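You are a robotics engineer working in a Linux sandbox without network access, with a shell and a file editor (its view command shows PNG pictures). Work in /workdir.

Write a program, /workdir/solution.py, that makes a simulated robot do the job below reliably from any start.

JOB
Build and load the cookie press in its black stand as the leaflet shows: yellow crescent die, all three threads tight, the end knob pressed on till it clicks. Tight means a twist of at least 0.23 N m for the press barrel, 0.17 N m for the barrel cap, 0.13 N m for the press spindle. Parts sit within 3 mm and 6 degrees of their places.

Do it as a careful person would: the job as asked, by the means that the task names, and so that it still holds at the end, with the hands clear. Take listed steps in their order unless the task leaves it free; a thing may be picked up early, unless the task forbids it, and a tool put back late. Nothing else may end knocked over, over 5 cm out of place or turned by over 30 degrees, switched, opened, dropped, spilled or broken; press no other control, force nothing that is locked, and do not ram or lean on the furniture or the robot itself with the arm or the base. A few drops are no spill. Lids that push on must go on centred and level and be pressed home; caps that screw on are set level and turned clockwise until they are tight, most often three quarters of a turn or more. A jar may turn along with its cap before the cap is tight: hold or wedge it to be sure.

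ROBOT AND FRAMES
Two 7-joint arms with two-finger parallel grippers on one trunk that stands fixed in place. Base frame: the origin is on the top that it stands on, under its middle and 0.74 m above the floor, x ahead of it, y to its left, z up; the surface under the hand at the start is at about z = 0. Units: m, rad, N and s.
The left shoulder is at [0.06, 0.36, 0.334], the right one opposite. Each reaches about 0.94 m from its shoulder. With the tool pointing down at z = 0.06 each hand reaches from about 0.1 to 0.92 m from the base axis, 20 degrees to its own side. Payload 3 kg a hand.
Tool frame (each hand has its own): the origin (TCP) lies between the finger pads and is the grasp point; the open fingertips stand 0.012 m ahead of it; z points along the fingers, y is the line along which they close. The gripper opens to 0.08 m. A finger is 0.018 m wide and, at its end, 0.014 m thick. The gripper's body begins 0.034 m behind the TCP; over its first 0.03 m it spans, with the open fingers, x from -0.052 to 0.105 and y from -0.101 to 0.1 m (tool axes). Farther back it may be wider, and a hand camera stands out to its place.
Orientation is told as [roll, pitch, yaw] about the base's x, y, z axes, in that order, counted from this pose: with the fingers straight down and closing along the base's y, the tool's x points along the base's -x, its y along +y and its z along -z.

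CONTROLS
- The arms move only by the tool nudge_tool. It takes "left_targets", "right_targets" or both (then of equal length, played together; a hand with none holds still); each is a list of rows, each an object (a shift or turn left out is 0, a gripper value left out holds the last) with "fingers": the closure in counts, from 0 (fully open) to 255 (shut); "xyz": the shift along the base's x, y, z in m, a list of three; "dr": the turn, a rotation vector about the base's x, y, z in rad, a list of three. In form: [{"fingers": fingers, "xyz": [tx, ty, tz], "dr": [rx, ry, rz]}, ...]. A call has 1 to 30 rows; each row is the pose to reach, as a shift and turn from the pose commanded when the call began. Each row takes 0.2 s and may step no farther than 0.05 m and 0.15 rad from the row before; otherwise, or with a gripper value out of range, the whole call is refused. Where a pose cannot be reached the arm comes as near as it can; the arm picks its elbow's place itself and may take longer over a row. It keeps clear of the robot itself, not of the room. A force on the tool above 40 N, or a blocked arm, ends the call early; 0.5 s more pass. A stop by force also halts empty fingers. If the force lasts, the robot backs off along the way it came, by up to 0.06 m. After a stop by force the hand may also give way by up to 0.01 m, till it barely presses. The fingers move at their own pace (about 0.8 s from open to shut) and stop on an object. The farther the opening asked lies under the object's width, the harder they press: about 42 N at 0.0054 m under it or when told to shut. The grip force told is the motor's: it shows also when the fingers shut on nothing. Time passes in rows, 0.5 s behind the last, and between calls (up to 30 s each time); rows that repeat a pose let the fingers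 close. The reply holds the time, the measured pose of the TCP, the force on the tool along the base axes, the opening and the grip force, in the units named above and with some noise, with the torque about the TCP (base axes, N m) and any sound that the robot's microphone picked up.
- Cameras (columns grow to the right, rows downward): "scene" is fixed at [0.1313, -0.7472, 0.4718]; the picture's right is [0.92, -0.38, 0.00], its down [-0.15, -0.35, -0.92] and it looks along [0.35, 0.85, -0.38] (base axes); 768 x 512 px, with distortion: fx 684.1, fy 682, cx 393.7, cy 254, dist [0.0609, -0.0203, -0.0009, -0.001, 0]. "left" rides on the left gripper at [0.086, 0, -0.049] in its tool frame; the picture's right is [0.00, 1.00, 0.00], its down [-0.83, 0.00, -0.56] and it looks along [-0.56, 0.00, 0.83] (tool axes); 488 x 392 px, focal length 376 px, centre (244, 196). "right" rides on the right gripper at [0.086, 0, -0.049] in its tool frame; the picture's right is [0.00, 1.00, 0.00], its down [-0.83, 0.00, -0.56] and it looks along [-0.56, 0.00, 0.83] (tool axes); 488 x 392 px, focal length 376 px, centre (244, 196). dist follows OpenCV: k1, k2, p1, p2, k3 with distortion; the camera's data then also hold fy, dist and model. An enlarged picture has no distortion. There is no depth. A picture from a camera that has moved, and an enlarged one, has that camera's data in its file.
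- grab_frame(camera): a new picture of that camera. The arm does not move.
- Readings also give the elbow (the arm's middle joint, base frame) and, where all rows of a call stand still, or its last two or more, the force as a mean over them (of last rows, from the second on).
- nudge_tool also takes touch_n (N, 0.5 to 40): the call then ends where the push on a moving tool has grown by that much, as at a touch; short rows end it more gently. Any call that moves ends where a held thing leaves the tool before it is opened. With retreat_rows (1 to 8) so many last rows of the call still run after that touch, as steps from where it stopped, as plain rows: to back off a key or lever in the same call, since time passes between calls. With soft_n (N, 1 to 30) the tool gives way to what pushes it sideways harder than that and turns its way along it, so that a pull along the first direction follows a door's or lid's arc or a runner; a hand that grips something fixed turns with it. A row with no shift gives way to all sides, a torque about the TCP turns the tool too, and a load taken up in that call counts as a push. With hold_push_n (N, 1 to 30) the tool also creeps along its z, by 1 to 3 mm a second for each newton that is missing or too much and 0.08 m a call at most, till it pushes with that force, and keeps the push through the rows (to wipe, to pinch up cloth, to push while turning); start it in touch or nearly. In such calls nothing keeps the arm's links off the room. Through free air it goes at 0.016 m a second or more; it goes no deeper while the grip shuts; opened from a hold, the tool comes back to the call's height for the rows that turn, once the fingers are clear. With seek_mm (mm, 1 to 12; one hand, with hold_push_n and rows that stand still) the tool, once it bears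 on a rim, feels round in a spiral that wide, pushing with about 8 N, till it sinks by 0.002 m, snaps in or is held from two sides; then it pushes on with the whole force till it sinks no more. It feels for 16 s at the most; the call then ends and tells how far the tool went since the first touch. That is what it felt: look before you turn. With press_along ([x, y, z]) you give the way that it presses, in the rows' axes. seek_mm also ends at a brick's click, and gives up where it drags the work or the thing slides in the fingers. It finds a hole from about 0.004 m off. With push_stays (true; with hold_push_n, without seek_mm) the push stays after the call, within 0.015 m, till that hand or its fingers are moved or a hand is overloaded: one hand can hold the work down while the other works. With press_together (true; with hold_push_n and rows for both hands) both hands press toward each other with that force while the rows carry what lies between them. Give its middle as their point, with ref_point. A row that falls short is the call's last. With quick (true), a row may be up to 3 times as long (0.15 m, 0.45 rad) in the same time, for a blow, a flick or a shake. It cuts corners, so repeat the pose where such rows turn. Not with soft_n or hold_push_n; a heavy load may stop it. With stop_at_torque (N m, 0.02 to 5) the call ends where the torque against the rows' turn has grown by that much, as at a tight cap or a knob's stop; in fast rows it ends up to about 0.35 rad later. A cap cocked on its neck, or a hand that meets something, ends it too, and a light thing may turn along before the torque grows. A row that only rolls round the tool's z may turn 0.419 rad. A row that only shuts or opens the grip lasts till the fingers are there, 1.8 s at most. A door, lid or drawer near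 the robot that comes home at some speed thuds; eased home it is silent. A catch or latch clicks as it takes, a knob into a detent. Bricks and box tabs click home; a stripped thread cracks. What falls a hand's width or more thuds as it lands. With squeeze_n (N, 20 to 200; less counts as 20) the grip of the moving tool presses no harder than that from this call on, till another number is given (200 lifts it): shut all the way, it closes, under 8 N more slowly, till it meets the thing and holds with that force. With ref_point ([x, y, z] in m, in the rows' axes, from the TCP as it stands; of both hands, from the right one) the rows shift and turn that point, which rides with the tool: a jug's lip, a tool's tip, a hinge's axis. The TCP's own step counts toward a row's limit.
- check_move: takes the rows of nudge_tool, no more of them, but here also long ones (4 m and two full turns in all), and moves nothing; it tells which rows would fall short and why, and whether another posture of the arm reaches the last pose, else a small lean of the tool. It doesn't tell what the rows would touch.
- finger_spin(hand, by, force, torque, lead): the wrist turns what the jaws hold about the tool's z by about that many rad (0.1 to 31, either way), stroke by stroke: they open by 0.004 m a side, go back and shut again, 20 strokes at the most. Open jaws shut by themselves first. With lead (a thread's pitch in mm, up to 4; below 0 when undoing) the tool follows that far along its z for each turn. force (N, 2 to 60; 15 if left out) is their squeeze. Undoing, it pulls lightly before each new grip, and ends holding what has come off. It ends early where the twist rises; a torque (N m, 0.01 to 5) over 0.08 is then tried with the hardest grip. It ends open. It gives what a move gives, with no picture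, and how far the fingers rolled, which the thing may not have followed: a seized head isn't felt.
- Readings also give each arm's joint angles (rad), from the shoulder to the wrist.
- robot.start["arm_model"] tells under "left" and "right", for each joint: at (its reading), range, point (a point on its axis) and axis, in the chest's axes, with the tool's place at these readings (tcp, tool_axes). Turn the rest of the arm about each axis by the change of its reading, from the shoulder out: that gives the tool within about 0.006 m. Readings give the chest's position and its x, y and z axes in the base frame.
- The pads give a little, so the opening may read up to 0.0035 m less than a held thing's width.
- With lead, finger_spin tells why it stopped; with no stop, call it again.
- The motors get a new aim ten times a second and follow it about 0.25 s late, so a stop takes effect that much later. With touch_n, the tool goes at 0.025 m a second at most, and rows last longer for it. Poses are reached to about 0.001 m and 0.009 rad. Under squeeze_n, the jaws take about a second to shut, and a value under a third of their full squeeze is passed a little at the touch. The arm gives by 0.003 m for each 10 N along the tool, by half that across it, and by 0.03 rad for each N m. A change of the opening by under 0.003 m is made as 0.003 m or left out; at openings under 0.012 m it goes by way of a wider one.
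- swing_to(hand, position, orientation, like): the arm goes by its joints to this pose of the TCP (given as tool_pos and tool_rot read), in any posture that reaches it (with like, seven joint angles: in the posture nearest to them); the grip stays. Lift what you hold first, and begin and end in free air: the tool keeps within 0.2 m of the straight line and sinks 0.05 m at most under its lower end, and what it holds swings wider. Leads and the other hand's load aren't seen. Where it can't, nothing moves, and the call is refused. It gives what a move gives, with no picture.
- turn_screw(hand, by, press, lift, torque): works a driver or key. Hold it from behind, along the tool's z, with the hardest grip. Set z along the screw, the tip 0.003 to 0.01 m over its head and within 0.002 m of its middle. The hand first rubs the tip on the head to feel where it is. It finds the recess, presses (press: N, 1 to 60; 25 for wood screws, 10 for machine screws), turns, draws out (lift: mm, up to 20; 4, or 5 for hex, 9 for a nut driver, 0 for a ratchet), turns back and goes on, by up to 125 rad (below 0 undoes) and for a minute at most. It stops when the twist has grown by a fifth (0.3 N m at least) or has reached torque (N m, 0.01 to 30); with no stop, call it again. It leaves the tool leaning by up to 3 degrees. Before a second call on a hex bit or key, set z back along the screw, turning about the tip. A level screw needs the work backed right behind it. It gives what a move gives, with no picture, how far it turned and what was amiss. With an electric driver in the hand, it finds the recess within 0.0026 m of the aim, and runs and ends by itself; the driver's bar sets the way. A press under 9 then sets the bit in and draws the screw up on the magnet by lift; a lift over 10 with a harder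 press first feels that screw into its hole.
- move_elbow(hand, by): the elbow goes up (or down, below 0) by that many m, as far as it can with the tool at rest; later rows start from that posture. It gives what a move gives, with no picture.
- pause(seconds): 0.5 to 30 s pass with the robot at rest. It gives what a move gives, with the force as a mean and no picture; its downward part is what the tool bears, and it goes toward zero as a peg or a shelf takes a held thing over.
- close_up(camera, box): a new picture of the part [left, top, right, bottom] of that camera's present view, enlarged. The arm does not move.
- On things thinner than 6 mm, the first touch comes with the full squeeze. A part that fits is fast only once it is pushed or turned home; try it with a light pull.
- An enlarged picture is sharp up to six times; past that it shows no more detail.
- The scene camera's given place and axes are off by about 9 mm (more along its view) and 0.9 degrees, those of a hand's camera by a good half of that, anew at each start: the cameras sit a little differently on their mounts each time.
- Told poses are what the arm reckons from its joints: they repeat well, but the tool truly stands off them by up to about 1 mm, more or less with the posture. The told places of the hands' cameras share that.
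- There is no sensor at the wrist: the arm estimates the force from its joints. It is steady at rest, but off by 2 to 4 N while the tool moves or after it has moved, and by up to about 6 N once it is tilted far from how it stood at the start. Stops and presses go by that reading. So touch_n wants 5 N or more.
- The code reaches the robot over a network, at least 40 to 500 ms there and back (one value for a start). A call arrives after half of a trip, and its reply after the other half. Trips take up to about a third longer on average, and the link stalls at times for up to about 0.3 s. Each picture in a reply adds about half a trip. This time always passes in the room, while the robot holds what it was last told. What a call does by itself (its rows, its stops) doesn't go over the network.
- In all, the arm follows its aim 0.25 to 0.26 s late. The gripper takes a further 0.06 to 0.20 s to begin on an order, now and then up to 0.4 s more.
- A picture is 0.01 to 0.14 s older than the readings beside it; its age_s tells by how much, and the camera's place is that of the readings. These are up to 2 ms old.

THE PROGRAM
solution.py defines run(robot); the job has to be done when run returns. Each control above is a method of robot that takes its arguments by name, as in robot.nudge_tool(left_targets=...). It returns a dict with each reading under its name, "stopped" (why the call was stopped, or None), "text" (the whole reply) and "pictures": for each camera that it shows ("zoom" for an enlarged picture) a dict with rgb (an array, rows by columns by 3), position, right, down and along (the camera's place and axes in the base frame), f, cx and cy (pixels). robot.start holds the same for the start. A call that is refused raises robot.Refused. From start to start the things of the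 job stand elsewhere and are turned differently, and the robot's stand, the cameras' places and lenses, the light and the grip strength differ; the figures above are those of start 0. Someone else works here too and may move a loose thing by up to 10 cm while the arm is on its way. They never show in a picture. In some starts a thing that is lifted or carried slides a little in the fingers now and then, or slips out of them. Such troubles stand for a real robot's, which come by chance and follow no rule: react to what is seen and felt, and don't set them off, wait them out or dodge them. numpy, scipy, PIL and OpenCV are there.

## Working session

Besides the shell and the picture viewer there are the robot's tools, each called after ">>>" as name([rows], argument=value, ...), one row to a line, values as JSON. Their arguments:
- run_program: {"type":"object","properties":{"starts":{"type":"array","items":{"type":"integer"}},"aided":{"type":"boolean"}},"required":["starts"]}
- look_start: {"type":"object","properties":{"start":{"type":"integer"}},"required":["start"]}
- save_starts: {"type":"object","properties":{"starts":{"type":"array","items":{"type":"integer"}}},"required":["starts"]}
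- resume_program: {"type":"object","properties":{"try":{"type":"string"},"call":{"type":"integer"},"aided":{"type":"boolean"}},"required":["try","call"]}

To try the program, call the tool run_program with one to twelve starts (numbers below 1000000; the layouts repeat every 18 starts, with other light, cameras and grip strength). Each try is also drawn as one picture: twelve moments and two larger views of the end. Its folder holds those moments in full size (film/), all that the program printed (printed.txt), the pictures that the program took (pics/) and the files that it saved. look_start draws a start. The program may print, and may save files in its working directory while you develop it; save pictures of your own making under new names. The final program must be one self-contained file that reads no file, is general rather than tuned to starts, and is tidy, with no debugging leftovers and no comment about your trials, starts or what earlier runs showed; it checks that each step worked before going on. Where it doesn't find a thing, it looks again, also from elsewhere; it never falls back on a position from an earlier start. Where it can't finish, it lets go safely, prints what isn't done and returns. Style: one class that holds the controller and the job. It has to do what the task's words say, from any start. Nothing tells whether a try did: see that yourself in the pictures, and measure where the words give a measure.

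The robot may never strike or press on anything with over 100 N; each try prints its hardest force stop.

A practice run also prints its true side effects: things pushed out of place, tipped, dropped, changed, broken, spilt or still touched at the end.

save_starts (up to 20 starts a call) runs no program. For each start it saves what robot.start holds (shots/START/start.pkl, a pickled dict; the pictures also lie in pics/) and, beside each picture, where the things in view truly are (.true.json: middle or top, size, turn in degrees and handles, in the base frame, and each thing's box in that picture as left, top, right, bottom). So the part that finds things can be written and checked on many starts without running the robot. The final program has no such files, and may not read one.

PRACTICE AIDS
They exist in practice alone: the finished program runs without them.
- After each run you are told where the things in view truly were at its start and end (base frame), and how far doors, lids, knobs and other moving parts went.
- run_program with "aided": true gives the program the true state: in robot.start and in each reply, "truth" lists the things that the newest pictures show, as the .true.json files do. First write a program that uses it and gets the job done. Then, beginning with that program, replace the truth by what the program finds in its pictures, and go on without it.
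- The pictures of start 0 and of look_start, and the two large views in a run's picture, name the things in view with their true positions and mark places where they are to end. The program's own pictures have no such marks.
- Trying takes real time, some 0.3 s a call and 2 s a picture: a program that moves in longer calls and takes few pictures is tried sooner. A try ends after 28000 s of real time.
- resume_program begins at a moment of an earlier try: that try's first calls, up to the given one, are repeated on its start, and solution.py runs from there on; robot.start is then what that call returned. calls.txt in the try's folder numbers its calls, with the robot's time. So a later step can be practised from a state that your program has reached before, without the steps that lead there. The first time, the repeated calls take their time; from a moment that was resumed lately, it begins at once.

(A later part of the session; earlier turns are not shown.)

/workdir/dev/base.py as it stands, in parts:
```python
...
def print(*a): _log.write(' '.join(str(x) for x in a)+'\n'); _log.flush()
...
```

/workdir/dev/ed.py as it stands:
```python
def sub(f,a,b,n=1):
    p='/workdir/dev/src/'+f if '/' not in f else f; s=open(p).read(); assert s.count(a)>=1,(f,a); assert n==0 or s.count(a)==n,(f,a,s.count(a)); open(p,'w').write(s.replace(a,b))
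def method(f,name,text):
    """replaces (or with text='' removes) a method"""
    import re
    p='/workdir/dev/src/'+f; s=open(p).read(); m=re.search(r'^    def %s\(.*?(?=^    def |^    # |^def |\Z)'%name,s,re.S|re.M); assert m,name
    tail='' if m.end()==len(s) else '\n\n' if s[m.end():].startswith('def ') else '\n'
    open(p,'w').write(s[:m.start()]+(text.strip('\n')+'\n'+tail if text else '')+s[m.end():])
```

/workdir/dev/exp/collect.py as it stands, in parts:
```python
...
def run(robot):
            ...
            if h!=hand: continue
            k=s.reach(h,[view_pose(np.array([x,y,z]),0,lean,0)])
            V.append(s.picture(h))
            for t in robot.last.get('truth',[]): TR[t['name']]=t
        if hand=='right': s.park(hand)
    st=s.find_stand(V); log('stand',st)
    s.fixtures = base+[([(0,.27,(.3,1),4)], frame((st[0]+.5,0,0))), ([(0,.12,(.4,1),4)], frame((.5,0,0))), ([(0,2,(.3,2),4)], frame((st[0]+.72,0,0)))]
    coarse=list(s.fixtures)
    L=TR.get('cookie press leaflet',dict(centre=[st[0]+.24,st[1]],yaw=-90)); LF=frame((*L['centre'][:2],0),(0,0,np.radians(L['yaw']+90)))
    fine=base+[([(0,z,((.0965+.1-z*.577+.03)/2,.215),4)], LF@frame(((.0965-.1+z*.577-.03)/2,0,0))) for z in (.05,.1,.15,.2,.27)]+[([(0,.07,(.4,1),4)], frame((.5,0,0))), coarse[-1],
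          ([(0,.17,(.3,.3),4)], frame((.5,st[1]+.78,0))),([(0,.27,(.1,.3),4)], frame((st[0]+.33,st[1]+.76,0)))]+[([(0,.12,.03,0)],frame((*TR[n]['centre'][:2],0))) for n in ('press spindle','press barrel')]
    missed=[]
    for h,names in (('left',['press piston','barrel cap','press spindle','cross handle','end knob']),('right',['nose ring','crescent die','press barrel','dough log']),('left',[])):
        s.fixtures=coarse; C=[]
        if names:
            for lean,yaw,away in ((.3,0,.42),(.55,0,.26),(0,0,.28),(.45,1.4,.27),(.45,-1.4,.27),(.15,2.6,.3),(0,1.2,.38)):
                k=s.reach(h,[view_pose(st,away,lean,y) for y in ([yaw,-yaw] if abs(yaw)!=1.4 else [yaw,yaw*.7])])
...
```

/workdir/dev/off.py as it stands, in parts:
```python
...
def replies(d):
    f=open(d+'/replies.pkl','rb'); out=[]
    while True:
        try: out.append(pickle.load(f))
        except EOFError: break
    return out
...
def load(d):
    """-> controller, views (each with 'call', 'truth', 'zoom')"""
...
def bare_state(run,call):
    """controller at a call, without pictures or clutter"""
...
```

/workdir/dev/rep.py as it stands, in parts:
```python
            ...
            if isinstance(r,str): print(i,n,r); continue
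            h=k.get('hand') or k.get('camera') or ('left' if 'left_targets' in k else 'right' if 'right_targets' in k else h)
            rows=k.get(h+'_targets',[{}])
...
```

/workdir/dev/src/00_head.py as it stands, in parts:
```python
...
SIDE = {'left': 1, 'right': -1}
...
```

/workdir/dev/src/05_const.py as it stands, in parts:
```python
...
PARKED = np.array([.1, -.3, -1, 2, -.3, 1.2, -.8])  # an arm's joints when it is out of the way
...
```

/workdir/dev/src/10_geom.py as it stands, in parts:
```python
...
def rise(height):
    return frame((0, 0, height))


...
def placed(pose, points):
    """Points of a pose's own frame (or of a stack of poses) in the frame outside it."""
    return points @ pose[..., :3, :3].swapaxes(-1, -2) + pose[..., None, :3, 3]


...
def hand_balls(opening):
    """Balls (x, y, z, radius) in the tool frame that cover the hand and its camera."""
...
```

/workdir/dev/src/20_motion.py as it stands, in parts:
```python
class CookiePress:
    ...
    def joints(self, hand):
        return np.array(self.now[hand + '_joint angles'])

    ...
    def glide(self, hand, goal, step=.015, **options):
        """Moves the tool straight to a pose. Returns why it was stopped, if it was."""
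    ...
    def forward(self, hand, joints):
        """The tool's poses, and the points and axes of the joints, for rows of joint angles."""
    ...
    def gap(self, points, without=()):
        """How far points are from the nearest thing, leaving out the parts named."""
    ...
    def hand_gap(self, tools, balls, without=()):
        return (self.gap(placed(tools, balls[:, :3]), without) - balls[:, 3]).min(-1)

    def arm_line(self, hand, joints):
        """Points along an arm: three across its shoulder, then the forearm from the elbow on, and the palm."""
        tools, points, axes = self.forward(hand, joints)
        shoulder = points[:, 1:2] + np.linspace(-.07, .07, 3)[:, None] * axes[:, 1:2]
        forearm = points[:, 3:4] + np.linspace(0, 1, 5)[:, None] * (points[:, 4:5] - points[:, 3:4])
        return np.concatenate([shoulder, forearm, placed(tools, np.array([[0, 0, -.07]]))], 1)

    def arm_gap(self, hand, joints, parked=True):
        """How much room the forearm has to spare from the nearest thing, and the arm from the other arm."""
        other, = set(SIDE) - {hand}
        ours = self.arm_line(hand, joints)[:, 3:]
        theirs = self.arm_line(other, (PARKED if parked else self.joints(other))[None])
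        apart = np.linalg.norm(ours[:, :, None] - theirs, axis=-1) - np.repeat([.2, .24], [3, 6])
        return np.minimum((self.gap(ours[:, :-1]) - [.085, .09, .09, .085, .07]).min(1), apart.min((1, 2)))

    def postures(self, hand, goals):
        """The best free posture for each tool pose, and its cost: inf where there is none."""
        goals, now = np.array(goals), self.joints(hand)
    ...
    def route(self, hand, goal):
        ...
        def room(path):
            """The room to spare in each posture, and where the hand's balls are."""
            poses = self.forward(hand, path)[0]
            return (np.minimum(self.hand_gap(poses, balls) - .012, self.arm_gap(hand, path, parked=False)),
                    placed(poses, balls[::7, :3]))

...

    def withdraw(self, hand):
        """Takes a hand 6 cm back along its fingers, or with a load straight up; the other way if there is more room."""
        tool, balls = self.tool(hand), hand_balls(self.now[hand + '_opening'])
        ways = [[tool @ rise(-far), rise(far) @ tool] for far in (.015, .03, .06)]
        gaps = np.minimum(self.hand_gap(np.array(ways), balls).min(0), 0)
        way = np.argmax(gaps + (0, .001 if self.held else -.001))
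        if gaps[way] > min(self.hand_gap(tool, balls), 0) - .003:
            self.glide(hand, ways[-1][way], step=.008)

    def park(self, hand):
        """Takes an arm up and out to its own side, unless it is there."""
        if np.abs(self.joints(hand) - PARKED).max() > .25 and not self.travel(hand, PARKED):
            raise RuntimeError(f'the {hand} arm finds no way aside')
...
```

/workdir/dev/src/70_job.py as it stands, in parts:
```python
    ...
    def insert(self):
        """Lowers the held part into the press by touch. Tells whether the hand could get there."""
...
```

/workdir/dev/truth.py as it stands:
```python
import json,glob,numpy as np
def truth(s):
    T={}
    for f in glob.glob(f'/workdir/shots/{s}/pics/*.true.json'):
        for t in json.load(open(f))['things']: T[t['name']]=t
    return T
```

```bash
cd /workdir && cat dev/src/70_job* dev/off.py dev/ed.py dev/exp/log.py dev/exp/trace.py dev/exp/cases.py dev/build.sh dev/lg.sh
```

```text
    # The job

    def insert(self):
        """Lowers the held part into the press by touch. Tells whether the hand could get there."""
        hand, name, grip = self.held
        shape = PARTS[name]
        overs = [over for over, _ in self.seatings(name, grip, self.width)]
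        choice = overs and self.reach(overs, hands=[hand])
        if not choice:
            return False
        self.settle(hand, rise(-.018) @ overs[choice[1]])
        self.check_grip()
        ends = [end for _, end in self.seatings(name, self.held[2], self.width)]
        if not ends:
            return False
        end = min(ends, key=lambda end: np.linalg.norm(turn_between(self.tool(hand), end)))
        height = (end @ self.held[2])[2, 3]
        self.settle(hand, rise(shape['entry'] + .006 - height) @ end)
        self.glide(hand, rise(-.004 * ('rest' in shape)) @ end, step=.002, touch_n=6)
        short = self.tool(hand)[2, 3] - end[2, 3]
        if short > .002:
            self.press(hand, 10, seek_mm=4)
            short = self.tool(hand)[2, 3] - end[2, 3]
        if not self.holding() or short > .003:
            raise RuntimeError(f'the {name} did not go in')
        self.where[name] = min(self.seats(name), key=lambda seat: np.linalg.norm(
            turn_between(seat, self.tool(hand) @ self.held[2])))
        if name == 'knob':
            self.fastened = 'snap' in self.press(hand, 28)['text']
        elif 'twist' in shape and tilt_of(self.tool(hand) @ DOWN) < .05:
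            self.screw(hand, name)
        self.let_go(hand, self.width)
        return True

    def press(self, hand, force, **options):
        """Pushes straight down."""
        return self.call('nudge_tool', **{hand + '_targets': [{}] * 10}, hold_push_n=force,
                         press_along=[0, 0, -1], **options)

    def screw(self, hand, name):
        """Turns the part between the fingers until it is tight."""
        self.held = None
        for _ in range(4):
            text = self.call('finger_spin', hand=hand, by=31, force=25, torque=PARTS[name]['twist'], lead=2)['text']
            self.fastened = 'rose to the torque' in text
            if self.fastened or 'hold nothing' in text:
                return

    def fasten(self, name):
        """Comes down on a part that sits loose in the press, and screws or presses it home."""
        shape, (site, width) = PARTS[name], PARTS[name]['grips'][0]
        height = self.where[name][2, 3] + (height_of(shape) + .012 if name == 'knob' else site + .007)
        goals = np.array([self.stand @ spin(yaw) @ rise(height) @ DOWN for yaw in np.arange(12) * np.pi / 6])
        choice = self.reach(rise(.06) @ goals)
        if not choice:
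            raise RuntimeError('the press cannot be reached')
        hand, goal = choice[0], goals[choice[1]]
        if name == 'knob':
            self.open_to(hand, 0)
            self.settle(hand, rise(.006) @ goal)
            self.glide(hand, rise(-.004) @ goal, step=.002, touch_n=6)
            self.press(hand, 30)
            self.fastened = True
        else:
            self.open_to(hand, width + 2 * PLAY)
            self.settle(hand, rise(.04) @ goal)
            if not self.glide(hand, goal, step=.004, touch_n=7):
                self.screw(hand, name)
        self.let_go(hand, width)

    def recover(self):
        """After a mishap: takes the hands out from among the things, and puts down what is still held."""
        if self.held and not self.holding():
            self.held = None
        for hand in SIDE:
            if self.hand_gap(self.tool(hand), self.balls(hand)) < .03:
                self.withdraw(hand)
        if self.held:
            self.put_down()

    def clear_away(self):
        """Sets down whatever is still held, and takes both arms aside."""
        with contextlib.suppress(RuntimeError, self.robot.Refused):
            self.recover()
        if self.held:  # there is no way to a free spot, so it goes down where it is
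            hand, name, grip = self.held
            self.glide(hand, rise(-underside_of(name, self.tool(hand) @ grip)) @ self.tool(hand), touch_n=6)
            self.let_go(hand, self.width)
        for hand in SIDE:
            with contextlib.suppress(RuntimeError):
                self.park(hand)

    def advance(self, name):
        """Takes the next step with a part whose pose is known. Tells whether it is home instead."""
        shape, pose = PARTS[name], self.where[name]
        needs_fastening = 'twist' in shape or name == 'knob'
        aside = np.hypot(*(middle_of(name, pose) - self.stand[:3, 3])[:2])
        above = pose[2, 3] - shape['seat']
        if aside < shape.get('play', .003) and abs(above) < .003 and tilt_of(pose) < .12 and self.fastened >= needs_fastening:
            return True
        if needs_fastening and aside < .008 and tilt_of(pose) < .15 and -.003 < above < shape['rest'] - shape['seat'] + .003:
            self.fasten(name)
            return False
        self.fastened = False
        loose = not self.on_press(name) and (name != 'spindle' or tilt_of(pose) > .5)
        grasp = not (loose and self.misses > 1) and self.approach(name)
        if grasp:
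            *grasp, direct = grasp
            self.pick(name, *grasp)
            if not (direct and self.insert()):
                self.put_down()
        elif loose:
            self.shove(name)
        else:
            raise RuntimeError(f'the {name} cannot be taken')
        return False

    def mount_part(self, name):
        """Looks at a part and takes the next step with it, over and over, until it is home."""
        self.fastened, self.tried, self.misses = False, [], 0
        for _ in range(20):
            try:
                self.recover()
                if not self.find(name):
                    raise LookupError(f'the {name} was not found')
                if self.advance(name):
                    return self.done.append(name)
            except (RuntimeError, self.robot.Refused) as trouble:
                print(f'Trying again: {trouble}')
        raise LookupError(f'the {name} could not be fitted')

    def run(self):
        try:
            self.set_up()
            for name in PARTS:
                self.mount_part(name)
        except (RuntimeError, LookupError, self.robot.Refused) as trouble:
            print(f'Not done: {", ".join(name for name in PARTS if name not in self.done)} ({trouble})')
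        self.clear_away()


def run(robot):
    CookiePress(robot).run()
"""offline access to recorded runs"""
import sys,glob,pickle,json,os,numpy as np,cv2
from PIL import Image
sys.path.insert(0,'/workdir/dev')
from truth import truth
def code(*extra):
    src=''.join(open(f).read() for f in sorted(glob.glob('/workdir/dev/src/*.py'))+list(extra))
    open('/tmp/sol_%d.py'%os.getpid(),'w').write(src)
    ns={'__name__':'sol'}; exec(compile(src,'/tmp/sol_%d.py'%os.getpid(),'exec'),ns); return ns
globals().update({k:v for k,v in code().items() if not k.startswith('__')})
def replies(d):
    f=open(d+'/replies.pkl','rb'); out=[]
    while True:
        try: out.append(pickle.load(f))
        except EOFError: break
    return out
class Refused(Exception): pass
class Fake:
    Refused=Refused
def load(d):
    """-> controller, views (each with 'call', 'truth', 'zoom')"""
    R=replies(d); r=Fake(); r.start=R[0][2]; s=CookiePress(r); views=[]
    files=iter(sorted(f for f in glob.glob(d+'/pics/*.png') if '/000_' not in f))
    for i,(n,k,rep) in enumerate(R[1:]):
        if isinstance(rep,str): continue
        if n in('grab_frame','close_up'):
            f=next(files); c=k['camera']; key=c if n=='grab_frame' else 'zoom'
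            if c=='scene': continue
            shot=dict(rep['pictures'][key],rgb=np.array(Image.open(f).convert('RGB')))
            r.grab_frame=lambda camera:{'pictures':{c:shot}}
            v=s.picture(c); v.update(call=i+1,file=f,zoom=n=='close_up',truth={t['name']:t for t in rep.get('truth',[])},now=s.now); views.append(v)
        elif 'left_tool_pos' in rep: s.now=rep
    return s,views
def save(ims,cols,scale=1,out='/workdir/m.png'):
    ims=[np.repeat(i[...,None],3,2) if i.ndim==2 else i for i in ims]
    ims=[cv2.resize(np.uint8(np.clip(i,0,255)),None,fx=scale,fy=scale,interpolation=cv2.INTER_AREA if scale<1 else cv2.INTER_LINEAR) for i in ims]
    h=max(i.shape[0] for i in ims); w=max(i.shape[1] for i in ims)
    W=np.zeros((h*((len(ims)+cols-1)//cols),w*cols,3),np.uint8)
    for k,i in enumerate(ims): W[h*(k//cols):h*(k//cols)+i.shape[0],w*(k%cols):w*(k%cols)+i.shape[1]]=i
    Image.fromarray(W).save(out)
np.set_printoptions(precision=4,suppress=True,linewidth=160)
class Replay:
    """plays a recorded run back to the same program"""
    Refused=Refused
    def __init__(s,d,stop=None):
        s.R=replies(d); s.start=s.R[0][2]; s.i=0; s.stop=stop
        s.files=iter(sorted(f for f in glob.glob(os.path.abspath(d)+'/pics/*.png') if '/000_' not in f))
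    def __getattr__(s,n):
        def f(**k):
            s.i+=1
            if s.i>=len(s.R) or (s.stop and s.i>s.stop): raise SystemExit('end of record')
            m,kk,rep=s.R[s.i]
            if m!=n: raise SystemExit(f'diverged at {s.i}: {n} for {m}')
            if isinstance(rep,str): raise Refused(rep)
            for p in rep.get('pictures',{}).values(): p['rgb']=np.array(Image.open(next(s.files)).convert('RGB'))
            return rep
        return f
def program(d):
    """namespace of a run's own solution.py, and a replaying robot"""
    d=os.path.abspath(d); os.chdir('/tmp'); ns={'__name__':'sol'}; exec(compile(open(d+'/solution.py').read(),d+'/solution.py','exec'),ns); return ns,Replay(d)
def calibrated(d):
    s,V=load(d); S=V[:12]; st=s.find_stand(S); named={int(l.split('VIEW ')[1].split(' (')[0].split()[-1])-1:' '.join(l.split('VIEW ')[1].split(' (')[0].split()[:-1]) for l in open(d+'/log.txt') if l.startswith('VIEW')}
    for v in V: v['name']=named.get(v['call'])
    for h in SIDE:
        s.stand=s.fit_mount(h,[v for v in V if v['hand']==h and not v['name']],st)
    s.S=S; s.V=V; s.truth=truth(int(d.split('start')[1])%18)
    for v in V:
        for n,t in v['truth'].items(): s.truth.setdefault(n,t)
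    return s
NAMES={'nose ring':'ring','crescent die':'die','press barrel':'barrel','dough log':'dough','press piston':'piston','barrel cap':'cap','press spindle':'spindle','cross handle':'handle','end knob':'knob'}
FULL={v:k for k,v in NAMES.items()}
def overlay(s,v,shape,pose,crop=None,col=(0,255,255),size=380):
    p,_=visible_edges(shape,(s.camera(v)[:3,3]-pose[:3,3])@pose[:3,:3],.002); uv=s.project(v,placed(pose,p))
    c=(uv.min(0)+uv.max(0))/2; w=max((uv.max(0)-uv.min(0)).max()*1.25,20); k=size/w
    M=np.float32([[k,0,size/2-k*c[0]],[0,k,size/2-k*c[1]]]); im=cv2.warpAffine(v['rgb'],M,(size,size),flags=cv2.INTER_CUBIC)
    im=np.uint8(255*(im/255)**.75)
    for u in uv@M[:,:2].T+M[:,2]: cv2.circle(im,(int(u[0]*8),int(u[1]*8)),9,col,-1,cv2.LINE_AA,3)
    return im
def brute(s,n,V,t):
    """pose from truth centre/tilt by trying azimuths"""
    sh=PARTS[n]; best=[]
    for az in (np.arange(0,6.28,.4) if 2<t['tilt']<178 else [0]):
        for y in ([np.radians(t['yaw'])]):
            T=frame(t['centre'],np.radians(t['tilt'])*np.array([np.cos(az),np.sin(az),0]))@spin(y)@rise(-height_of(sh)/2)
            best.append(s.fit(sh,T,V,(.004,.003,.002,.0012,.0008,.0006)))
    return max(best,key=lambda b:b[1])
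def tilt(T): return np.degrees(np.arccos(np.clip(T[2,2],-1,1)))
def mid(n,T): return (T@rise(height_of(PARTS[n])/2))[:3,3]

def cached(n):
    """calibrated controller of a recorded survey, with leaflets"""
    f='/tmp/cal_%s.pkl'%n
    if not os.path.exists(f):
        s=calibrated(sorted(glob.glob('/workdir/runs/01[67]_start%s'%n))[-1]); s.leaflets=s.find_leaflets(s.S)
        pickle.dump({k:v for k,v in s.__dict__.items() if k in('mount','stand','leaflets','S','V','truth','now')}|{'start':s.robot.start},open(f,'wb'))
    d=pickle.load(open(f,'rb')); r=Fake(); r.start=d.pop('start'); s=CookiePress(r); s.__dict__.update(d); return s
ALL=[0,1,3,5,7,10,11,15,16]
def cases(run,kind=None,name=None):
    d='/workdir/runs/'+run; files=sorted(f for f in glob.glob(d+'/pics/*.png') if '/000_' not in f); f=open(d+'/cases.pkl','rb')
    start=pickle.load(open(d+'/replies.pkl','rb'))[2]
    while True:
        try: c=pickle.load(f)
        except EOFError: return
        if kind and c['kind']!=kind or name and c['name']!=name: continue
        r=Fake(); r.start=start; s=CookiePress(r); s.__dict__.update(c['state']); V=[]
        for v in c['views']:
            T=v['told']; shot=dict(position=T[:3,3],right=T[:3,0],down=T[:3,1],along=T[:3,2],f=v['lens'][0,0],cx=v['lens'][0,2]+.5,cy=v['lens'][1,2]+.5,rgb=np.array(Image.open(files[v['index']]).convert('RGB')))
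            h=v['hand']; r.grab_frame=lambda camera:{'pictures':{h:shot}}
            s.now={h+'_tool_pos':v['tool'][:3,3],h+'_tool_rot':Rotation.from_matrix((v['tool']@DOWN)[:3,:3]).as_euler('xyz'),h+'_opening':v['opening']}
            V.append(s.picture(h))
        c.update(views=V,s=s,run=run); yield c
def views_between(run,a,b,s=None):
    """views (survey and zoom) of a run's calls a..b"""
    d='/workdir/runs/'+run; R=replies(d); r=Fake(); r.start=R[0][2]; t=CookiePress(r); out=[]
    if s: t.mount=s.mount
    files=iter(sorted(f for f in glob.glob(d+'/pics/*.png') if '/000_' not in f))
    for i,(n,k,rep) in enumerate(R[1:b+1],1):
        if isinstance(rep,str): continue
        if n in('grab_frame','close_up'):
            f=next(files); c=k['camera']; key=c if n=='grab_frame' else 'zoom'
            if i<a: continue
            shot=dict(rep['pictures'][key],rgb=np.array(Image.open(f).convert('RGB')))
            r.grab_frame=lambda camera:{'pictures':{c:shot}}
            v=t.picture(c); v.update(call=i,zoom=n=='close_up'); out.append(v)
        elif 'left_tool_pos' in rep: t.now=rep
    return out
def state_at(run,call):
    """controller in the state of the case recorded at a call, with the map of the last survey before it"""
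    c=[c for c in cases(run) if c['call']==call][0]; s=c['s']; R=replies('/workdir/runs/'+run)
    last=max(i for i in range(call) if R[i][0]=='grab_frame'); first=last
    while any(R[i][0]=='grab_frame' for i in range(max(first-6,0),first)): first-=1
    s.leaflets=[p@pitch(-LEAFLET_LEAN) for q,p in s.fixtures if q==LEAFLET]; s.wall=max(f[0,3] for f in s.leaflets)+.19
    s.S=[v for v in views_between(run,first,last,s) if not v['zoom']]; where=dict(s.where)
    s.map_table(s.S); s.found=s.where; s.where=where
    s.now=[r[2] for r in R[:call+1] if not isinstance(r[2],str) and 'left_tool_pos' in r[2]][-1]
    return s,c
def ortho(s,V,centre,half,z=.008,cell=.0005):
    n=int(2*half/cell); corner=np.r_[np.array(centre[:2])-half,z]; tot=0
    for v in V: tot=tot+s.from_above(v,np.float32(np.dstack([v['rgb'],v['clear']])*v['clear'][...,None]),corner,cell,(n,n))
    im=tot[...,:3]/(tot[...,3:]+1e-3); g=np.stack(np.mgrid[:n,:n],-1)*cell+corner[:2]
    return np.ascontiguousarray(im*1.3),g
class Mock:
    """kinematic stand-in: moves perfectly, takes no pictures"""
    Refused=Refused
    def __init__(m,s): m.s=s; m.start=s.robot.start; m.log=[]; s.robot=m; s.picture=lambda h,*a:{'hand':h,'tool':s.tool(h)}
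    def _set(m,h,q):
        T=m.s.forward(h,np.array([q]))[0][0]
        return dict(m.s.now,**{h+'_joint angles':list(q),h+'_tool_pos':list(T[:3,3]),h+'_tool_rot':list(Rotation.from_matrix((T@DOWN)[:3,:3]).as_euler('xyz')),'stopped':None})
    def swing_to(m,hand,position,orientation,like): m.log.append((hand,position)); return m._set(hand,like)
    def nudge_tool(m,**k):
        h='left' if 'left_targets' in k else 'right'; r=k[h+'_targets'][-1]; T=m.s.tool(h); G=frame(T[:3,3]+r.get('xyz',0))@frame(turn=r.get('dr',(0,0,0)))@frame(-T[:3,3])@T
        now=m._set(h,m.s.inverse(h,G[None],m.s.joints(h)[None],ease=0)[0][0])
        if 'fingers' in r: now[h+'_opening']=.08*(1-r['fingers']/255)
        return now
    def pause(m,**k): return m.s.now
def pose_of(n,t,az=0):
    return frame(t['centre'],np.radians(t['tilt'])*np.array([np.cos(az),np.sin(az),0]))@rise(-height_of(PARTS[n])/2)
def show_approach(s,n):
    t0=time.time(); s.pic=s.picture; m=Mock(s); o=s.grasps(n); r=s.approach(n)
    if not r: print(n,'options',len(o),'none','%.0fs'%(time.time()-t0)); return
    g=np.linalg.inv(r[1])@s.where[n]; c=[x[0] for x in o if np.allclose(x[1],r[1]) and bool(x[3])==r[3]][0]
    print(n,'options',len(o),'best %.1f chosen %.1f'%(o[0][0],c),r[0],'tool',r[1][:3,3],'tilt %.0f slant %.0f'%(tilt(r[1]@DOWN),tilt(DOWN@g)),'direct',r[3],'gap %.4f'%s.hand_gap(r[1],hand_balls(r[2]+PLAY),[n]),'%.0fs'%(time.time()-t0),flush=True); return r
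import time
def bare_state(run,call):
    """controller at a call, without pictures or clutter"""
    d='/workdir/runs/'+run; R=replies(d); f=open(d+'/cases.pkl','rb'); st=None
    while True:
        try: c=pickle.load(f)
        except EOFError: break
        if c['call']<=call: st=c['state']
    r=Fake(); r.start=R[0][2]; s=CookiePress(r); s.__dict__.update(st); s.clutter=np.full((*GRID,len(TOPS)),.4,np.float32)
    s.leaflets=[p@pitch(-LEAFLET_LEAN) for q,p in s.fixtures if q==LEAFLET]; s.wall=max(f[0,3] for f in s.leaflets)+.19
    s.now=[r[2] for r in R[:call+1] if not isinstance(r[2],str) and 'left_tool_pos' in r[2]][-1]; return s
def sub(f,a,b,n=1):
    p='/workdir/dev/src/'+f if '/' not in f else f; s=open(p).read(); assert s.count(a)>=1,(f,a); assert n==0 or s.count(a)==n,(f,a,s.count(a)); open(p,'w').write(s.replace(a,b))
def method(f,name,text):
    """replaces (or with text='' removes) a method"""
    import re
    p='/workdir/dev/src/'+f; s=open(p).read(); m=re.search(r'^    def %s\(.*?(?=^    def |^    # |^def |\Z)'%name,s,re.S|re.M); assert m,name
    tail='' if m.end()==len(s) else '\n\n' if s[m.end():].startswith('def ') else '\n'
    open(p,'w').write(s[:m.start()]+(text.strip('\n')+'\n'+tail if text else '')+s[m.end():])

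import pickle, time
_log=open('log.txt','w')
def log(*a): _log.write(' '.join(str(np.round(x,4)) if isinstance(x,(np.ndarray,float)) else str(x) for x in a)+'\n'); _log.flush()
class Rec:
    """records all replies without pixels"""
    def __init__(s, robot):
        s._r=robot; s.start=robot.start; s.Refused=robot.Refused; s._f=open('replies.pkl','wb'); s.R=[]; s.TR={}; s._put('start',{},robot.start); s.n=0
    def _put(s,n,k,r):
        if isinstance(r,dict):
            s.TR.update({t['name']:t for t in r.get('truth',[])})
            r=dict(r); r['pictures']={c:{a:b for a,b in p.items() if a!='rgb'} for c,p in r.get('pictures',{}).items()}
        s.R.append(n); pickle.dump((n,k,r),s._f); s._f.flush()
    def __getattr__(s,n):
        def f(**k):
            try: r=getattr(s._r,n)(**k)
            except s.Refused as e:
                s._put(n,k,str(e)); log('REFUSED',n,str(e)[:200]); raise
            s.n+=1; s.last=r; s._put(n,k,r); return r
        return f

import traceback
_N={'ring':'nose ring','die':'crescent die','barrel':'press barrel','dough':'dough log','piston':'press piston','cap':'barrel cap','spindle':'press spindle','handle':'cross handle','knob':'end knob'}
def _p(T): return '[%.4f %.4f %.4f t%.1f y%.1f]'%(*T[:3,3],np.degrees(min(tilt_of(T),tilt_of(T@DOWN))),np.degrees(yaw_of(T)))
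def _tr(s,n):
    t=s.robot.TR.get(_N[n]); return 'true %s t%s y%s'%(t['centre'],t.get('tilt'),t.get('yaw')) if t else ''
def _w(s,n): return '%s mid %s t%.1f y%.1f %s'%(n,middle_of(n,s.where[n]).round(4),np.degrees(tilt_of(s.where[n])),np.degrees(yaw_of(s.where[n])),_tr(s,n)) if n in s.where else n+' unknown '+_tr(s,n)
def _g(g): return '[%.1f %.1f %.1f | %.1f %.1f %.1f]'%(*(g[:3,3]*1e3),*np.degrees(g[:2,2]),np.degrees(yaw_of(g@DOWN)))
def _hook(name,after):
    f=getattr(CookiePress,name)
    def g(s,*a,**k):
        t=time.process_time(); r=f(s,*a,**k); m=after(s,r,*a,**k)
        if m: log('%4d %4.0f'%(len(s.robot.R)-1,s.now['clock']),name,m,'(%.0fs)'%(time.process_time()-t) if time.process_time()-t>3 else '')
        return r
    setattr(CookiePress,name,g)
_hook('calibrate',lambda s,r,h,*a:h+' '+(_p(r) if r is not None else 'None'))
_hook('map_table',lambda s,r,v,*a:'%d views; missing %s; leaflets %s'%(len(v),[n for n in PARTS if n not in s.where],[_p(f) for f in s.leaflets]))
_hook('study',lambda s,r,n:_w(s,n)+' share %.2f'%s._sh)
_hook('approach',lambda s,r,n:'%s tool %s grip %s direct %s'%(r[0],_p(r[1]),_g(np.linalg.inv(r[1])@s.where[n]),r[3]) if r else 'none')
_hook('shove',lambda s,r,n:'done')
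_hook('pick',lambda s,r,*a:'open %.4f force %.1f grip %s'%(s.now[s.held[0]+'_opening'],s.now[s.held[0]+'_grip_force'],_g(s.held[2])))
_hook('check_grip',lambda s,r:_g(s.held[2])+' mid %s '%middle_of(s.held[1],s.tool(s.held[0])@s.held[2]).round(4)+_tr(s,s.held[1])+' share %.2f'%s._sh)
_hook('glide',lambda s,r,h,goal,step=0,**k:'%s goal %s at %s %s F%s'%(h,_p(goal),_p(s.tool(h)),('touch' if 'as was asked' in r else r[20:90]) if r else '',s.now[h+'_wrist_force']) if r or k.get('touch_n',7)!=7 else '')
_hook('press',lambda s,r,h,f,**k:'%s at %s %s'%(k,_p(s.tool(h)),_txt(r)))
_hook('put_down',lambda s,r:'done')
_hook('travel',lambda s,r,h,q:'' if r else 'no way '+h)
_hook('call',lambda s,r,c,**k:_p(s.tool(k['hand']))+' '+_txt(r) if c=='finger_spin' else _txt(r) if 'heard' in r['text'] else '')
def _txt(r): return ' / '.join(l for l in r['text'].split('\n') if not any(l.strip().startswith(w) for w in ('left','right','clock','chest')))[:420]
_fit=CookiePress.fit
def _fit2(s,shape,pose,views,reaches,*a):
    r=_fit(s,shape,pose,views,reaches,*a); s._all=getattr(s,'_all',[])+[r[1].mean()]
    if a and len(reaches)==4 and (np.abs((r[0]-pose)[:3,3]).max()>.0012 or r[1].mean()<.45): log('          last look: shift',((r[0]-pose)[:3,3]*1e3).round(1),'share %.2f'%r[1].mean())
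    return r
CookiePress.fit=_fit2
def _sh(s): v=max(getattr(s,'_all',[]) or [0]); s._all=[]; return v
CookiePress._sh=property(_sh)
_pic=CookiePress.picture
def _pic2(s,*a): s._all=[]; return _pic(s,*a)
CookiePress.picture=_pic2
_print=print
def print(*a): log('   !!!',*a); _print(*a)
def run(robot):
    try: CookiePress(Rec(robot)).run()
    except Exception: log(traceback.format_exc()); raise

import copy
_cases=open('cases.pkl','wb'); _count=[0]
_pic3=CookiePress.picture
def _pic4(s,*a):
    v=_pic3(s,*a); v['index']=_count[0]; _count[0]+=1; s._last=v; return v
CookiePress.picture=_pic4
def _case(s,kind,name,views,**k):
    pickle.dump(dict(k,kind=kind,name=name,call=len(s.robot.R)-1,truth=s.robot.TR.get(_N[name]),views=[{a:v[a] for a in('hand','told','lens','tool','opening','index')} for v in views],
        state={a:getattr(s,a) for a in('mount','stand','where','done','held','width','fixtures')}),_cases); _cases.flush()
_bf=CookiePress.best_fit
def _bf2(s,name,poses,views,*a):
    _case(s,'study',name,views); return _bf(s,name,poses,views,*a)
CookiePress.best_fit=_bf2
_fit3=CookiePress.fit
def _fit4(s,shape,pose,views,reaches,*a):
    import sys
    who=sys._getframe(1).f_code.co_name
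    if who in('pick','last_look') and getattr(s,'_seen',None) is not views[0]:
        s._seen=views[0]; _case(s,'last',[n for n in PARTS if PARTS[n] is shape][0],views)
    return _fit3(s,shape,pose,views,reaches,*a)
CookiePress.fit=_fit4
_cg=CookiePress.check_grip
def _cg2(s,*a):
    h=s.held; r=_cg(s,*a); _case(s,'grip',h[1],[s._last],before=h); return r
CookiePress.check_grip=_cg2
cd /workdir; cat dev/src/*.py $@ > solution.py; python3 -c "import ast;ast.parse(open('solution.py').read())"
# lg.sh RUN PATTERN_FROM [LINES]: part of a log
grep -v "no way" /workdir/runs/$1/log.txt | awk "/$2/{f=1} f" | cut -c1-${4:-185} | head -${3:-40}
```

```bash
cd /workdir && ls runs/024_start1 runs/024_start1/pics | head -20; df -h /workdir /tmp | tail -2; nproc
```

```text
runs/024_start1:
calls.txt
cases.pkl
film.png
log.txt
printed.txt
replies.pkl
solution.py
/dev/vda        252G  1.8G   80G   3% /
/dev/vda        252G  1.8G   80G   3% /
2ls: cannot access 'runs/024_start1/pics': No such file or directory
```

```bash
cd /workdir && bash dev/lg.sh 024_start1 "study barrel" 32; echo; python3 - <<'E'
import sys; sys.path.insert(0,'dev')
from off import *
R=replies('runs/024_start5')
for i in range(490,502):
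    n,k,r=R[i]
    print(i,n,{a:(np.round(b,3) if a!='left_targets' and a!='right_targets' and not isinstance(b,str) else b if isinstance(b,str) else len(b)) for a,b in k.items()}, r if isinstance(r,str) else r.get('stopped'))
E
```

```text
 144  269 study barrel mid [0.38   0.3653 0.0251] t92.4 y80.9 true [0.38, 0.365, 0.025] t93 y-135.0 share 0.39 
 149  285 approach left tool [0.4069 0.3563 0.0321 t32.4 y-4.0] grip [-71.9 -0.0 22.2 | 56.4 0.0 95.8] direct False 
 154  290 glide left goal [0.4075 0.3562 0.0317 t32.4 y-3.9] at [0.4083 0.3550 0.0344 t32.4 y-4.0] touch F[1.2, 2.7, -1.4] 
   !!! Trying again: the fingers did not get round the barrel
 164  311 study barrel mid [0.3803 0.3654 0.0253] t92.8 y80.9 true [0.38, 0.365, 0.025] t93 y-135.0 share 0.40 
 166  318 approach right tool [0.4088 0.3563 0.0316 t37.3 y-178.6] grip [68.6 -0.0 34.5 | -53.8 -0.0 -78.7] direct False 
 172  324 glide right goal [0.4083 0.3565 0.0312 t37.6 y-178.1] at [0.4097 0.3540 0.0347 t37.5 y-177.9] touch F[-1.8, 2.4, -0.2] 
   !!! Trying again: the fingers did not get round the barrel
 183  348 study barrel mid [0.3802 0.3652 0.0253] t92.8 y81.2 true [0.38, 0.365, 0.025] t93 y-135.0 share 0.39 
 191  372 shove done 
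 201  391 study barrel mid [0.4085 0.3701 0.0245] t93.5 y87.2 true [0.408, 0.371, 0.025] t93 y-101.0 share 0.34 
 204  402 approach left tool [0.4420 0.3669 0.0283 t55.1 y-164.3] grip [46.9 0.0 65.4 | -36.8 0.0 -78.5] direct False 
 217  417 pick open 0.0455 force 32.8 grip [46.2 0.0 65.4 | -37.0 -0.0 -78.7] 
 221  427 check_grip [46.9 -0.2 66.2 | -37.1 0.0 -78.8] mid [ 0.196  -0.028   0.0859] true [0.196, -0.028, 0.086] t1 y95.0 share 0.45 
 223  431 glide left goal [0.1995 -0.0340 0.0748 t40.2 y-60.0] at [0.1997 -0.0337 0.0815 t40.2 y-60.1] touch F[2.7, 1.4, -1.4] 
 225  435 put_down done 
 231  446 study barrel mid [ 0.1964 -0.027   0.0474] t0.0 y-164.7 true [0.196, -0.027, 0.048] t0 y95.0 share 0.41 
 232  450 approach left tool [0.1964 -0.0270 0.0804 t0.0 y-164.7] grip [0.0 -0.0 80.0 | 0.0 0.0 180.0] direct True 
          last look: shift [ 0.  -0.2  0. ] share 0.45
 243  464 pick open 0.0452 force 32.9 grip [-0.2 0.0 80.1 | -0.2 0.0 179.9] 
 248  470 check_grip [0.7 -0.1 79.7 | -1.0 0.0 179.9] mid [ 0.3299 -0.0207  0.0856] true [0.33, -0.021, 0.085] t1 y109.0 share 0.41 
 251  474 glide left goal [0.3297 -0.0203 0.0952 t1.0 y-150.2] at [0.3298 -0.0197 0.0997 t0.9 y-150.2] touch F[1.0, 1.0, 0.5] 
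 253  551 call [0.3293 -0.0201 0.0957 t0.8 y60.1] fingers rolled: 19.042 / strokes: 8 / stopped: the twist at the wrist rose to the torque asked for 
 259  562 study barrel mid [ 0.3302 -0.0197  0.0599] t0.1 y-150.0 true [0.33, -0.02, 0.06] t0 y93.0 share 0.43 
 269  588 study dough mid [0.3427 0.1756 0.0334] t0.0 y109.6 true [0.343, 0.176, 0.034] t0 y-114.0 share 0.61 
 271  594 approach right tool [0.3427 0.1756 0.0519 t0.0 y19.6] grip [0.0 0.0 44.0 | 0.0 0.0 90.0] direct True 
 288  615 pick open 0.0315 force 1.9 grip [-0.2 0.0 43.6 | -0.1 -0.0 89.7] 
 294  622 check_grip [-0.3 -0.0 43.2 | -0.2 0.0 89.7] mid [ 0.3299 -0.0202  0.1464] true [0.33, -0.02, 0.147] t0 y-134.0 share 0.47 
 296  628 glide right goal [0.3307 -0.0201 0.1215 t0.2 y-0.3] at [0.3309 -0.0197 0.1215 t0.3 y-0.6]  F[-1.0, 1.6, 1.4] 
 305  642 study dough mid [ 0.3301 -0.0204  0.0392] t2.1 y90.0 true [0.331, -0.02, 0.039] t0 y-134.0 share 0.70 
 314  666 study piston mid [ 0.2224 -0.1251  0.0244] t18.3 y0.0 true [0.222, -0.125, 0.025] t18 y129.0 share 0.77 
 316  670 approach left tool [0.2184 -0.1263 0.0432 t9.9 y151.7] grip [-10.9 0.0 37.1 | 19.6 -0.0 -31.8] direct True 

490 swing_to {'hand': 'right', 'position': array([0.369, 0.003, 0.165]), 'orientation': array([ 0.   , -0.175,  1.594]), 'like': array([ 1.725,  0.07 , -0.85 ,  2.547,  0.395,  0.446, -1.064])} None
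491 swing_to {'hand': 'right', 'position': array([0.369, 0.003, 0.115]), 'orientation': array([ 0.   , -0.175,  1.594]), 'like': array([ 1.598,  0.246, -0.672,  2.513,  0.74 ,  0.386, -1.326])} None
492 swing_to {'hand': 'right', 'position': array([0.369, 0.003, 0.075]), 'orientation': array([ 0.   , -0.175,  1.594]), 'like': array([ 1.494,  0.369, -0.535,  2.466,  0.957,  0.347, -1.499])} None
493 nudge_tool {'right_targets': 1} None
494 nudge_tool {'right_targets': 1} None
495 close_up {'camera': 'right', 'box': array([  5,   7, 484, 392])} None
496 nudge_tool {'right_targets': 2} None
497 close_up {'camera': 'right', 'box': array([  0,   0, 488, 392])} None
498 nudge_tool {'right_targets': 5, 'touch_n': np.int64(7)} stopped in row 5 (right hand): the arm was blocked (forearm on something outside); the commanded pose is now the measured one
499 nudge_tool {'right_targets': 8} None
500 swing_to {'hand': 'right', 'position': array([ 0.33, -0.3 ,  0.38]), 'orientation': array([-0.,  0.,  1.]), 'like': array([ 0.292, -0.933, -0.057,  2.718, -0.047,  1.356, -0.732])} None
501 swing_to {'hand': 'right', 'position': array([ 0.352, -0.014,  0.161]), 'orientation': array([0.   , 0.103, 1.047]), 'like': array([ 1.302,  0.06 , -0.425,  2.483,  0.011,  0.706, -0.18 ])} None
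```

```bash
cd /workdir && cp -r dev/src /tmp/src_024 && mkdir -p dev/old && cp -r dev/src dev/old/src_024 && python3 - <<'E'
import sys; sys.path.insert(0,'dev')
from ed import *
# 1 withdraw
method('20_motion.py','withdraw','''
    def withdraw(self, hand):
        """Takes a hand 6 cm back along its fingers, or with a load straight up; the other way if that one is blocked."""
        tool, balls = self.tool(hand), hand_balls(self.now[hand + '_opening'])
        ways = [[tool @ rise(-far), rise(far) @ tool] for far in (.015, .03, .06)]
        room = self.hand_gap(np.array(ways), balls).min(0) - min(self.hand_gap(tool, balls), 0)
        way = int(bool(self.held))
        if room[way] < -.001:
            way = np.argmax(room)
        if room[way] > -.003:
            self.glide(hand, ways[-1][way], step=.008)
''')
# 3 wrist bulge
method('20_motion.py','arm_line','''
    def arm_line(self, hand, joints):
        """Points along an arm: three across its shoulder, five down its forearm, the wrist's bulge and the palm."""
        tools, points, axes = self.forward(hand, joints)
        shoulder = points[:, 1:2] + np.linspace(-.07, .07, 3)[:, None] * axes[:, 1:2]
        forearm = points[:, 3:4] + np.linspace(0, 1, 5)[:, None] * (points[:, 4:5] - points[:, 3:4])
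        bulge = points[:, 4:5] + .08 * axes[:, 5:6]
        return np.concatenate([shoulder, forearm, bulge, placed(tools, np.array([[0, 0, -.07]]))], 1)
''')
method('20_motion.py','arm_gap','''
    def arm_gap(self, hand, joints, parked=True):
        """How much room the forearm has to spare from the nearest thing, and the arm from the other arm."""
        other, = set(SIDE) - {hand}
        ours = self.arm_line(hand, joints)[:, 3:]
        theirs = self.arm_line(other, (PARKED if parked else self.joints(other))[None])
        apart = np.linalg.norm(np.delete(ours, 5, 1)[:, :, None] - np.delete(theirs, 8, 1), axis=-1)
        return np.minimum((self.gap(ours[:, :-1]) - [.085, .09, .09, .085, .07, .062]).min(1),
                          (apart - np.repeat([.2, .24], [3, 6])).min((1, 2)))
''')
# 5 route
sub('20_motion.py',"placed(poses, balls[::7, :3]))","placed(poses, balls[::7, :3])[..., :2])")
sub('20_motion.py','and where the hand\'s balls are."""','and where over the table the hand\'s balls are."""')
E
python3 - <<'E'
import sys; sys.path.insert(0,'/workdir/dev')
from off import *
s=bare_state('024_start5',498)
q=s.joints('right')[None]
t,p,a=s.forward('right',q)
print(p[0],a[0]); print(s.gap(s.arm_line('right',q))[0])
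print([ (qq,pp[:3,3]) for qq,pp in s.fixtures])
E
```

```text
[[ 0.0602 -0.3601  0.334 ]
 [ 0.0602 -0.3601  0.334 ]
 [ 0.0971 -0.2143  0.612 ]
 [ 0.1397 -0.1542  0.5747]
 [ 0.2824 -0.0182  0.2351]
 [ 0.2824 -0.0182  0.2351]
 [ 0.37    0.0008  0.1295]] [[ 0.      0.      1.    ]
 [-0.9695  0.2453  0.    ]
 [ 0.1167  0.4614  0.8794]
 [-0.8483  0.5069 -0.1533]
 [ 0.2742  0.1728 -0.946 ]
 [ 0.0064  0.9834  0.1815]
 [-0.0031  0.1816 -0.9834]]
[-0.0198 -0.026  -0.0202  0.1581  0.1626  0.178   0.1759  0.1002  0.0486  0.0563]
[([(0, 1.2, 0.05, 0), (0, 0.1, (0.07, 0.09), 4)], array([0., 0., 0.])), ([(0, 0.36, 0.09, 0)], array([0.06, 0.36, 0.  ])), ([(0, 0.36, 0.09, 0)], array([ 0.06, -0.36,  0.  ])), ([(0, 0.0075, (0.042, 0.042), 4), (0, 0.012, 0.035, 0)], array([0.33  , 0.0808, 0.    ])), ([(0, 0.31, (0.004, 0.214), 4)], array([0.502, 0.058, 0.   ])), ([(0, 0.2, (0.05, 0.2), 4)], array([0.6703, 0.0817, 0.    ])), ([(0, 0.31, (0.004, 0.214), 4)], array([0.54 , 0.772, 0.   ])), ([(0, 0.2, (0.05, 0.2), 4)], array([0.71 , 0.772, 0.   ])), ([(0, 0.03, 0.013, 0)], array([ 0.3613, -0.2106,  0.008 ]))]
```

View /workdir/start0/pics/000_scene.png

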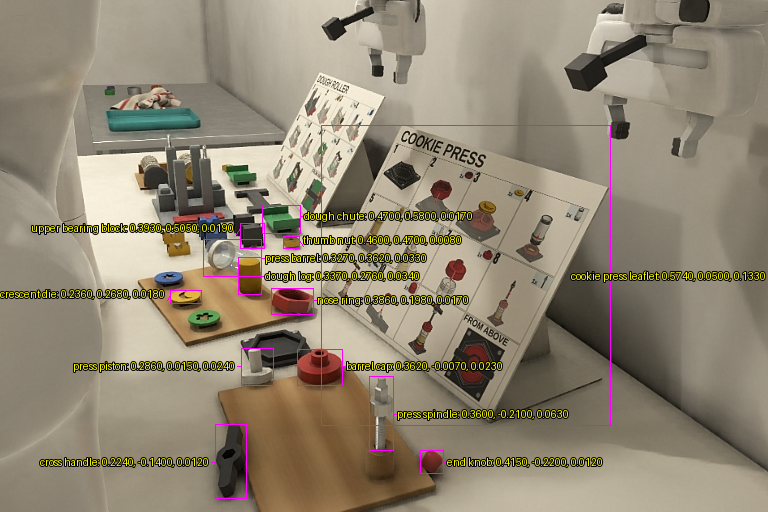

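```bash
cd /workdir && python3 - <<'E'
import sys,json,glob; sys.path.insert(0,'/workdir/dev')
from off import *
for t in json.load(open(glob.glob('shots/5/*scene*.true.json')[0] if glob.glob('shots/5/*scene*.true.json') else glob.glob('shots/5/pics/*scene*.true.json')[0])):
    if 'leaflet' in t['name']: print(t)
R=replies('runs/024_start5')
for i in range(186,206):
    n,k,r=R[i]
    if isinstance(r,str): print(i,r[:80]); continue
    l=[t for t in r.get('truth',[]) if 'press leaflet' in t['name']]
    print(i,n,r.get('left_tool_pos'),r.get('left_tool_rot'),r.get('left_wrist_force'),r.get('stopped'),[(t['centre'],t.get('yaw')) for t in l])
E
```

```text
Traceback (most recent call last):
  File "<stdin>", line 4, in <module>
TypeError: string indices must be integers, not 'str'
```

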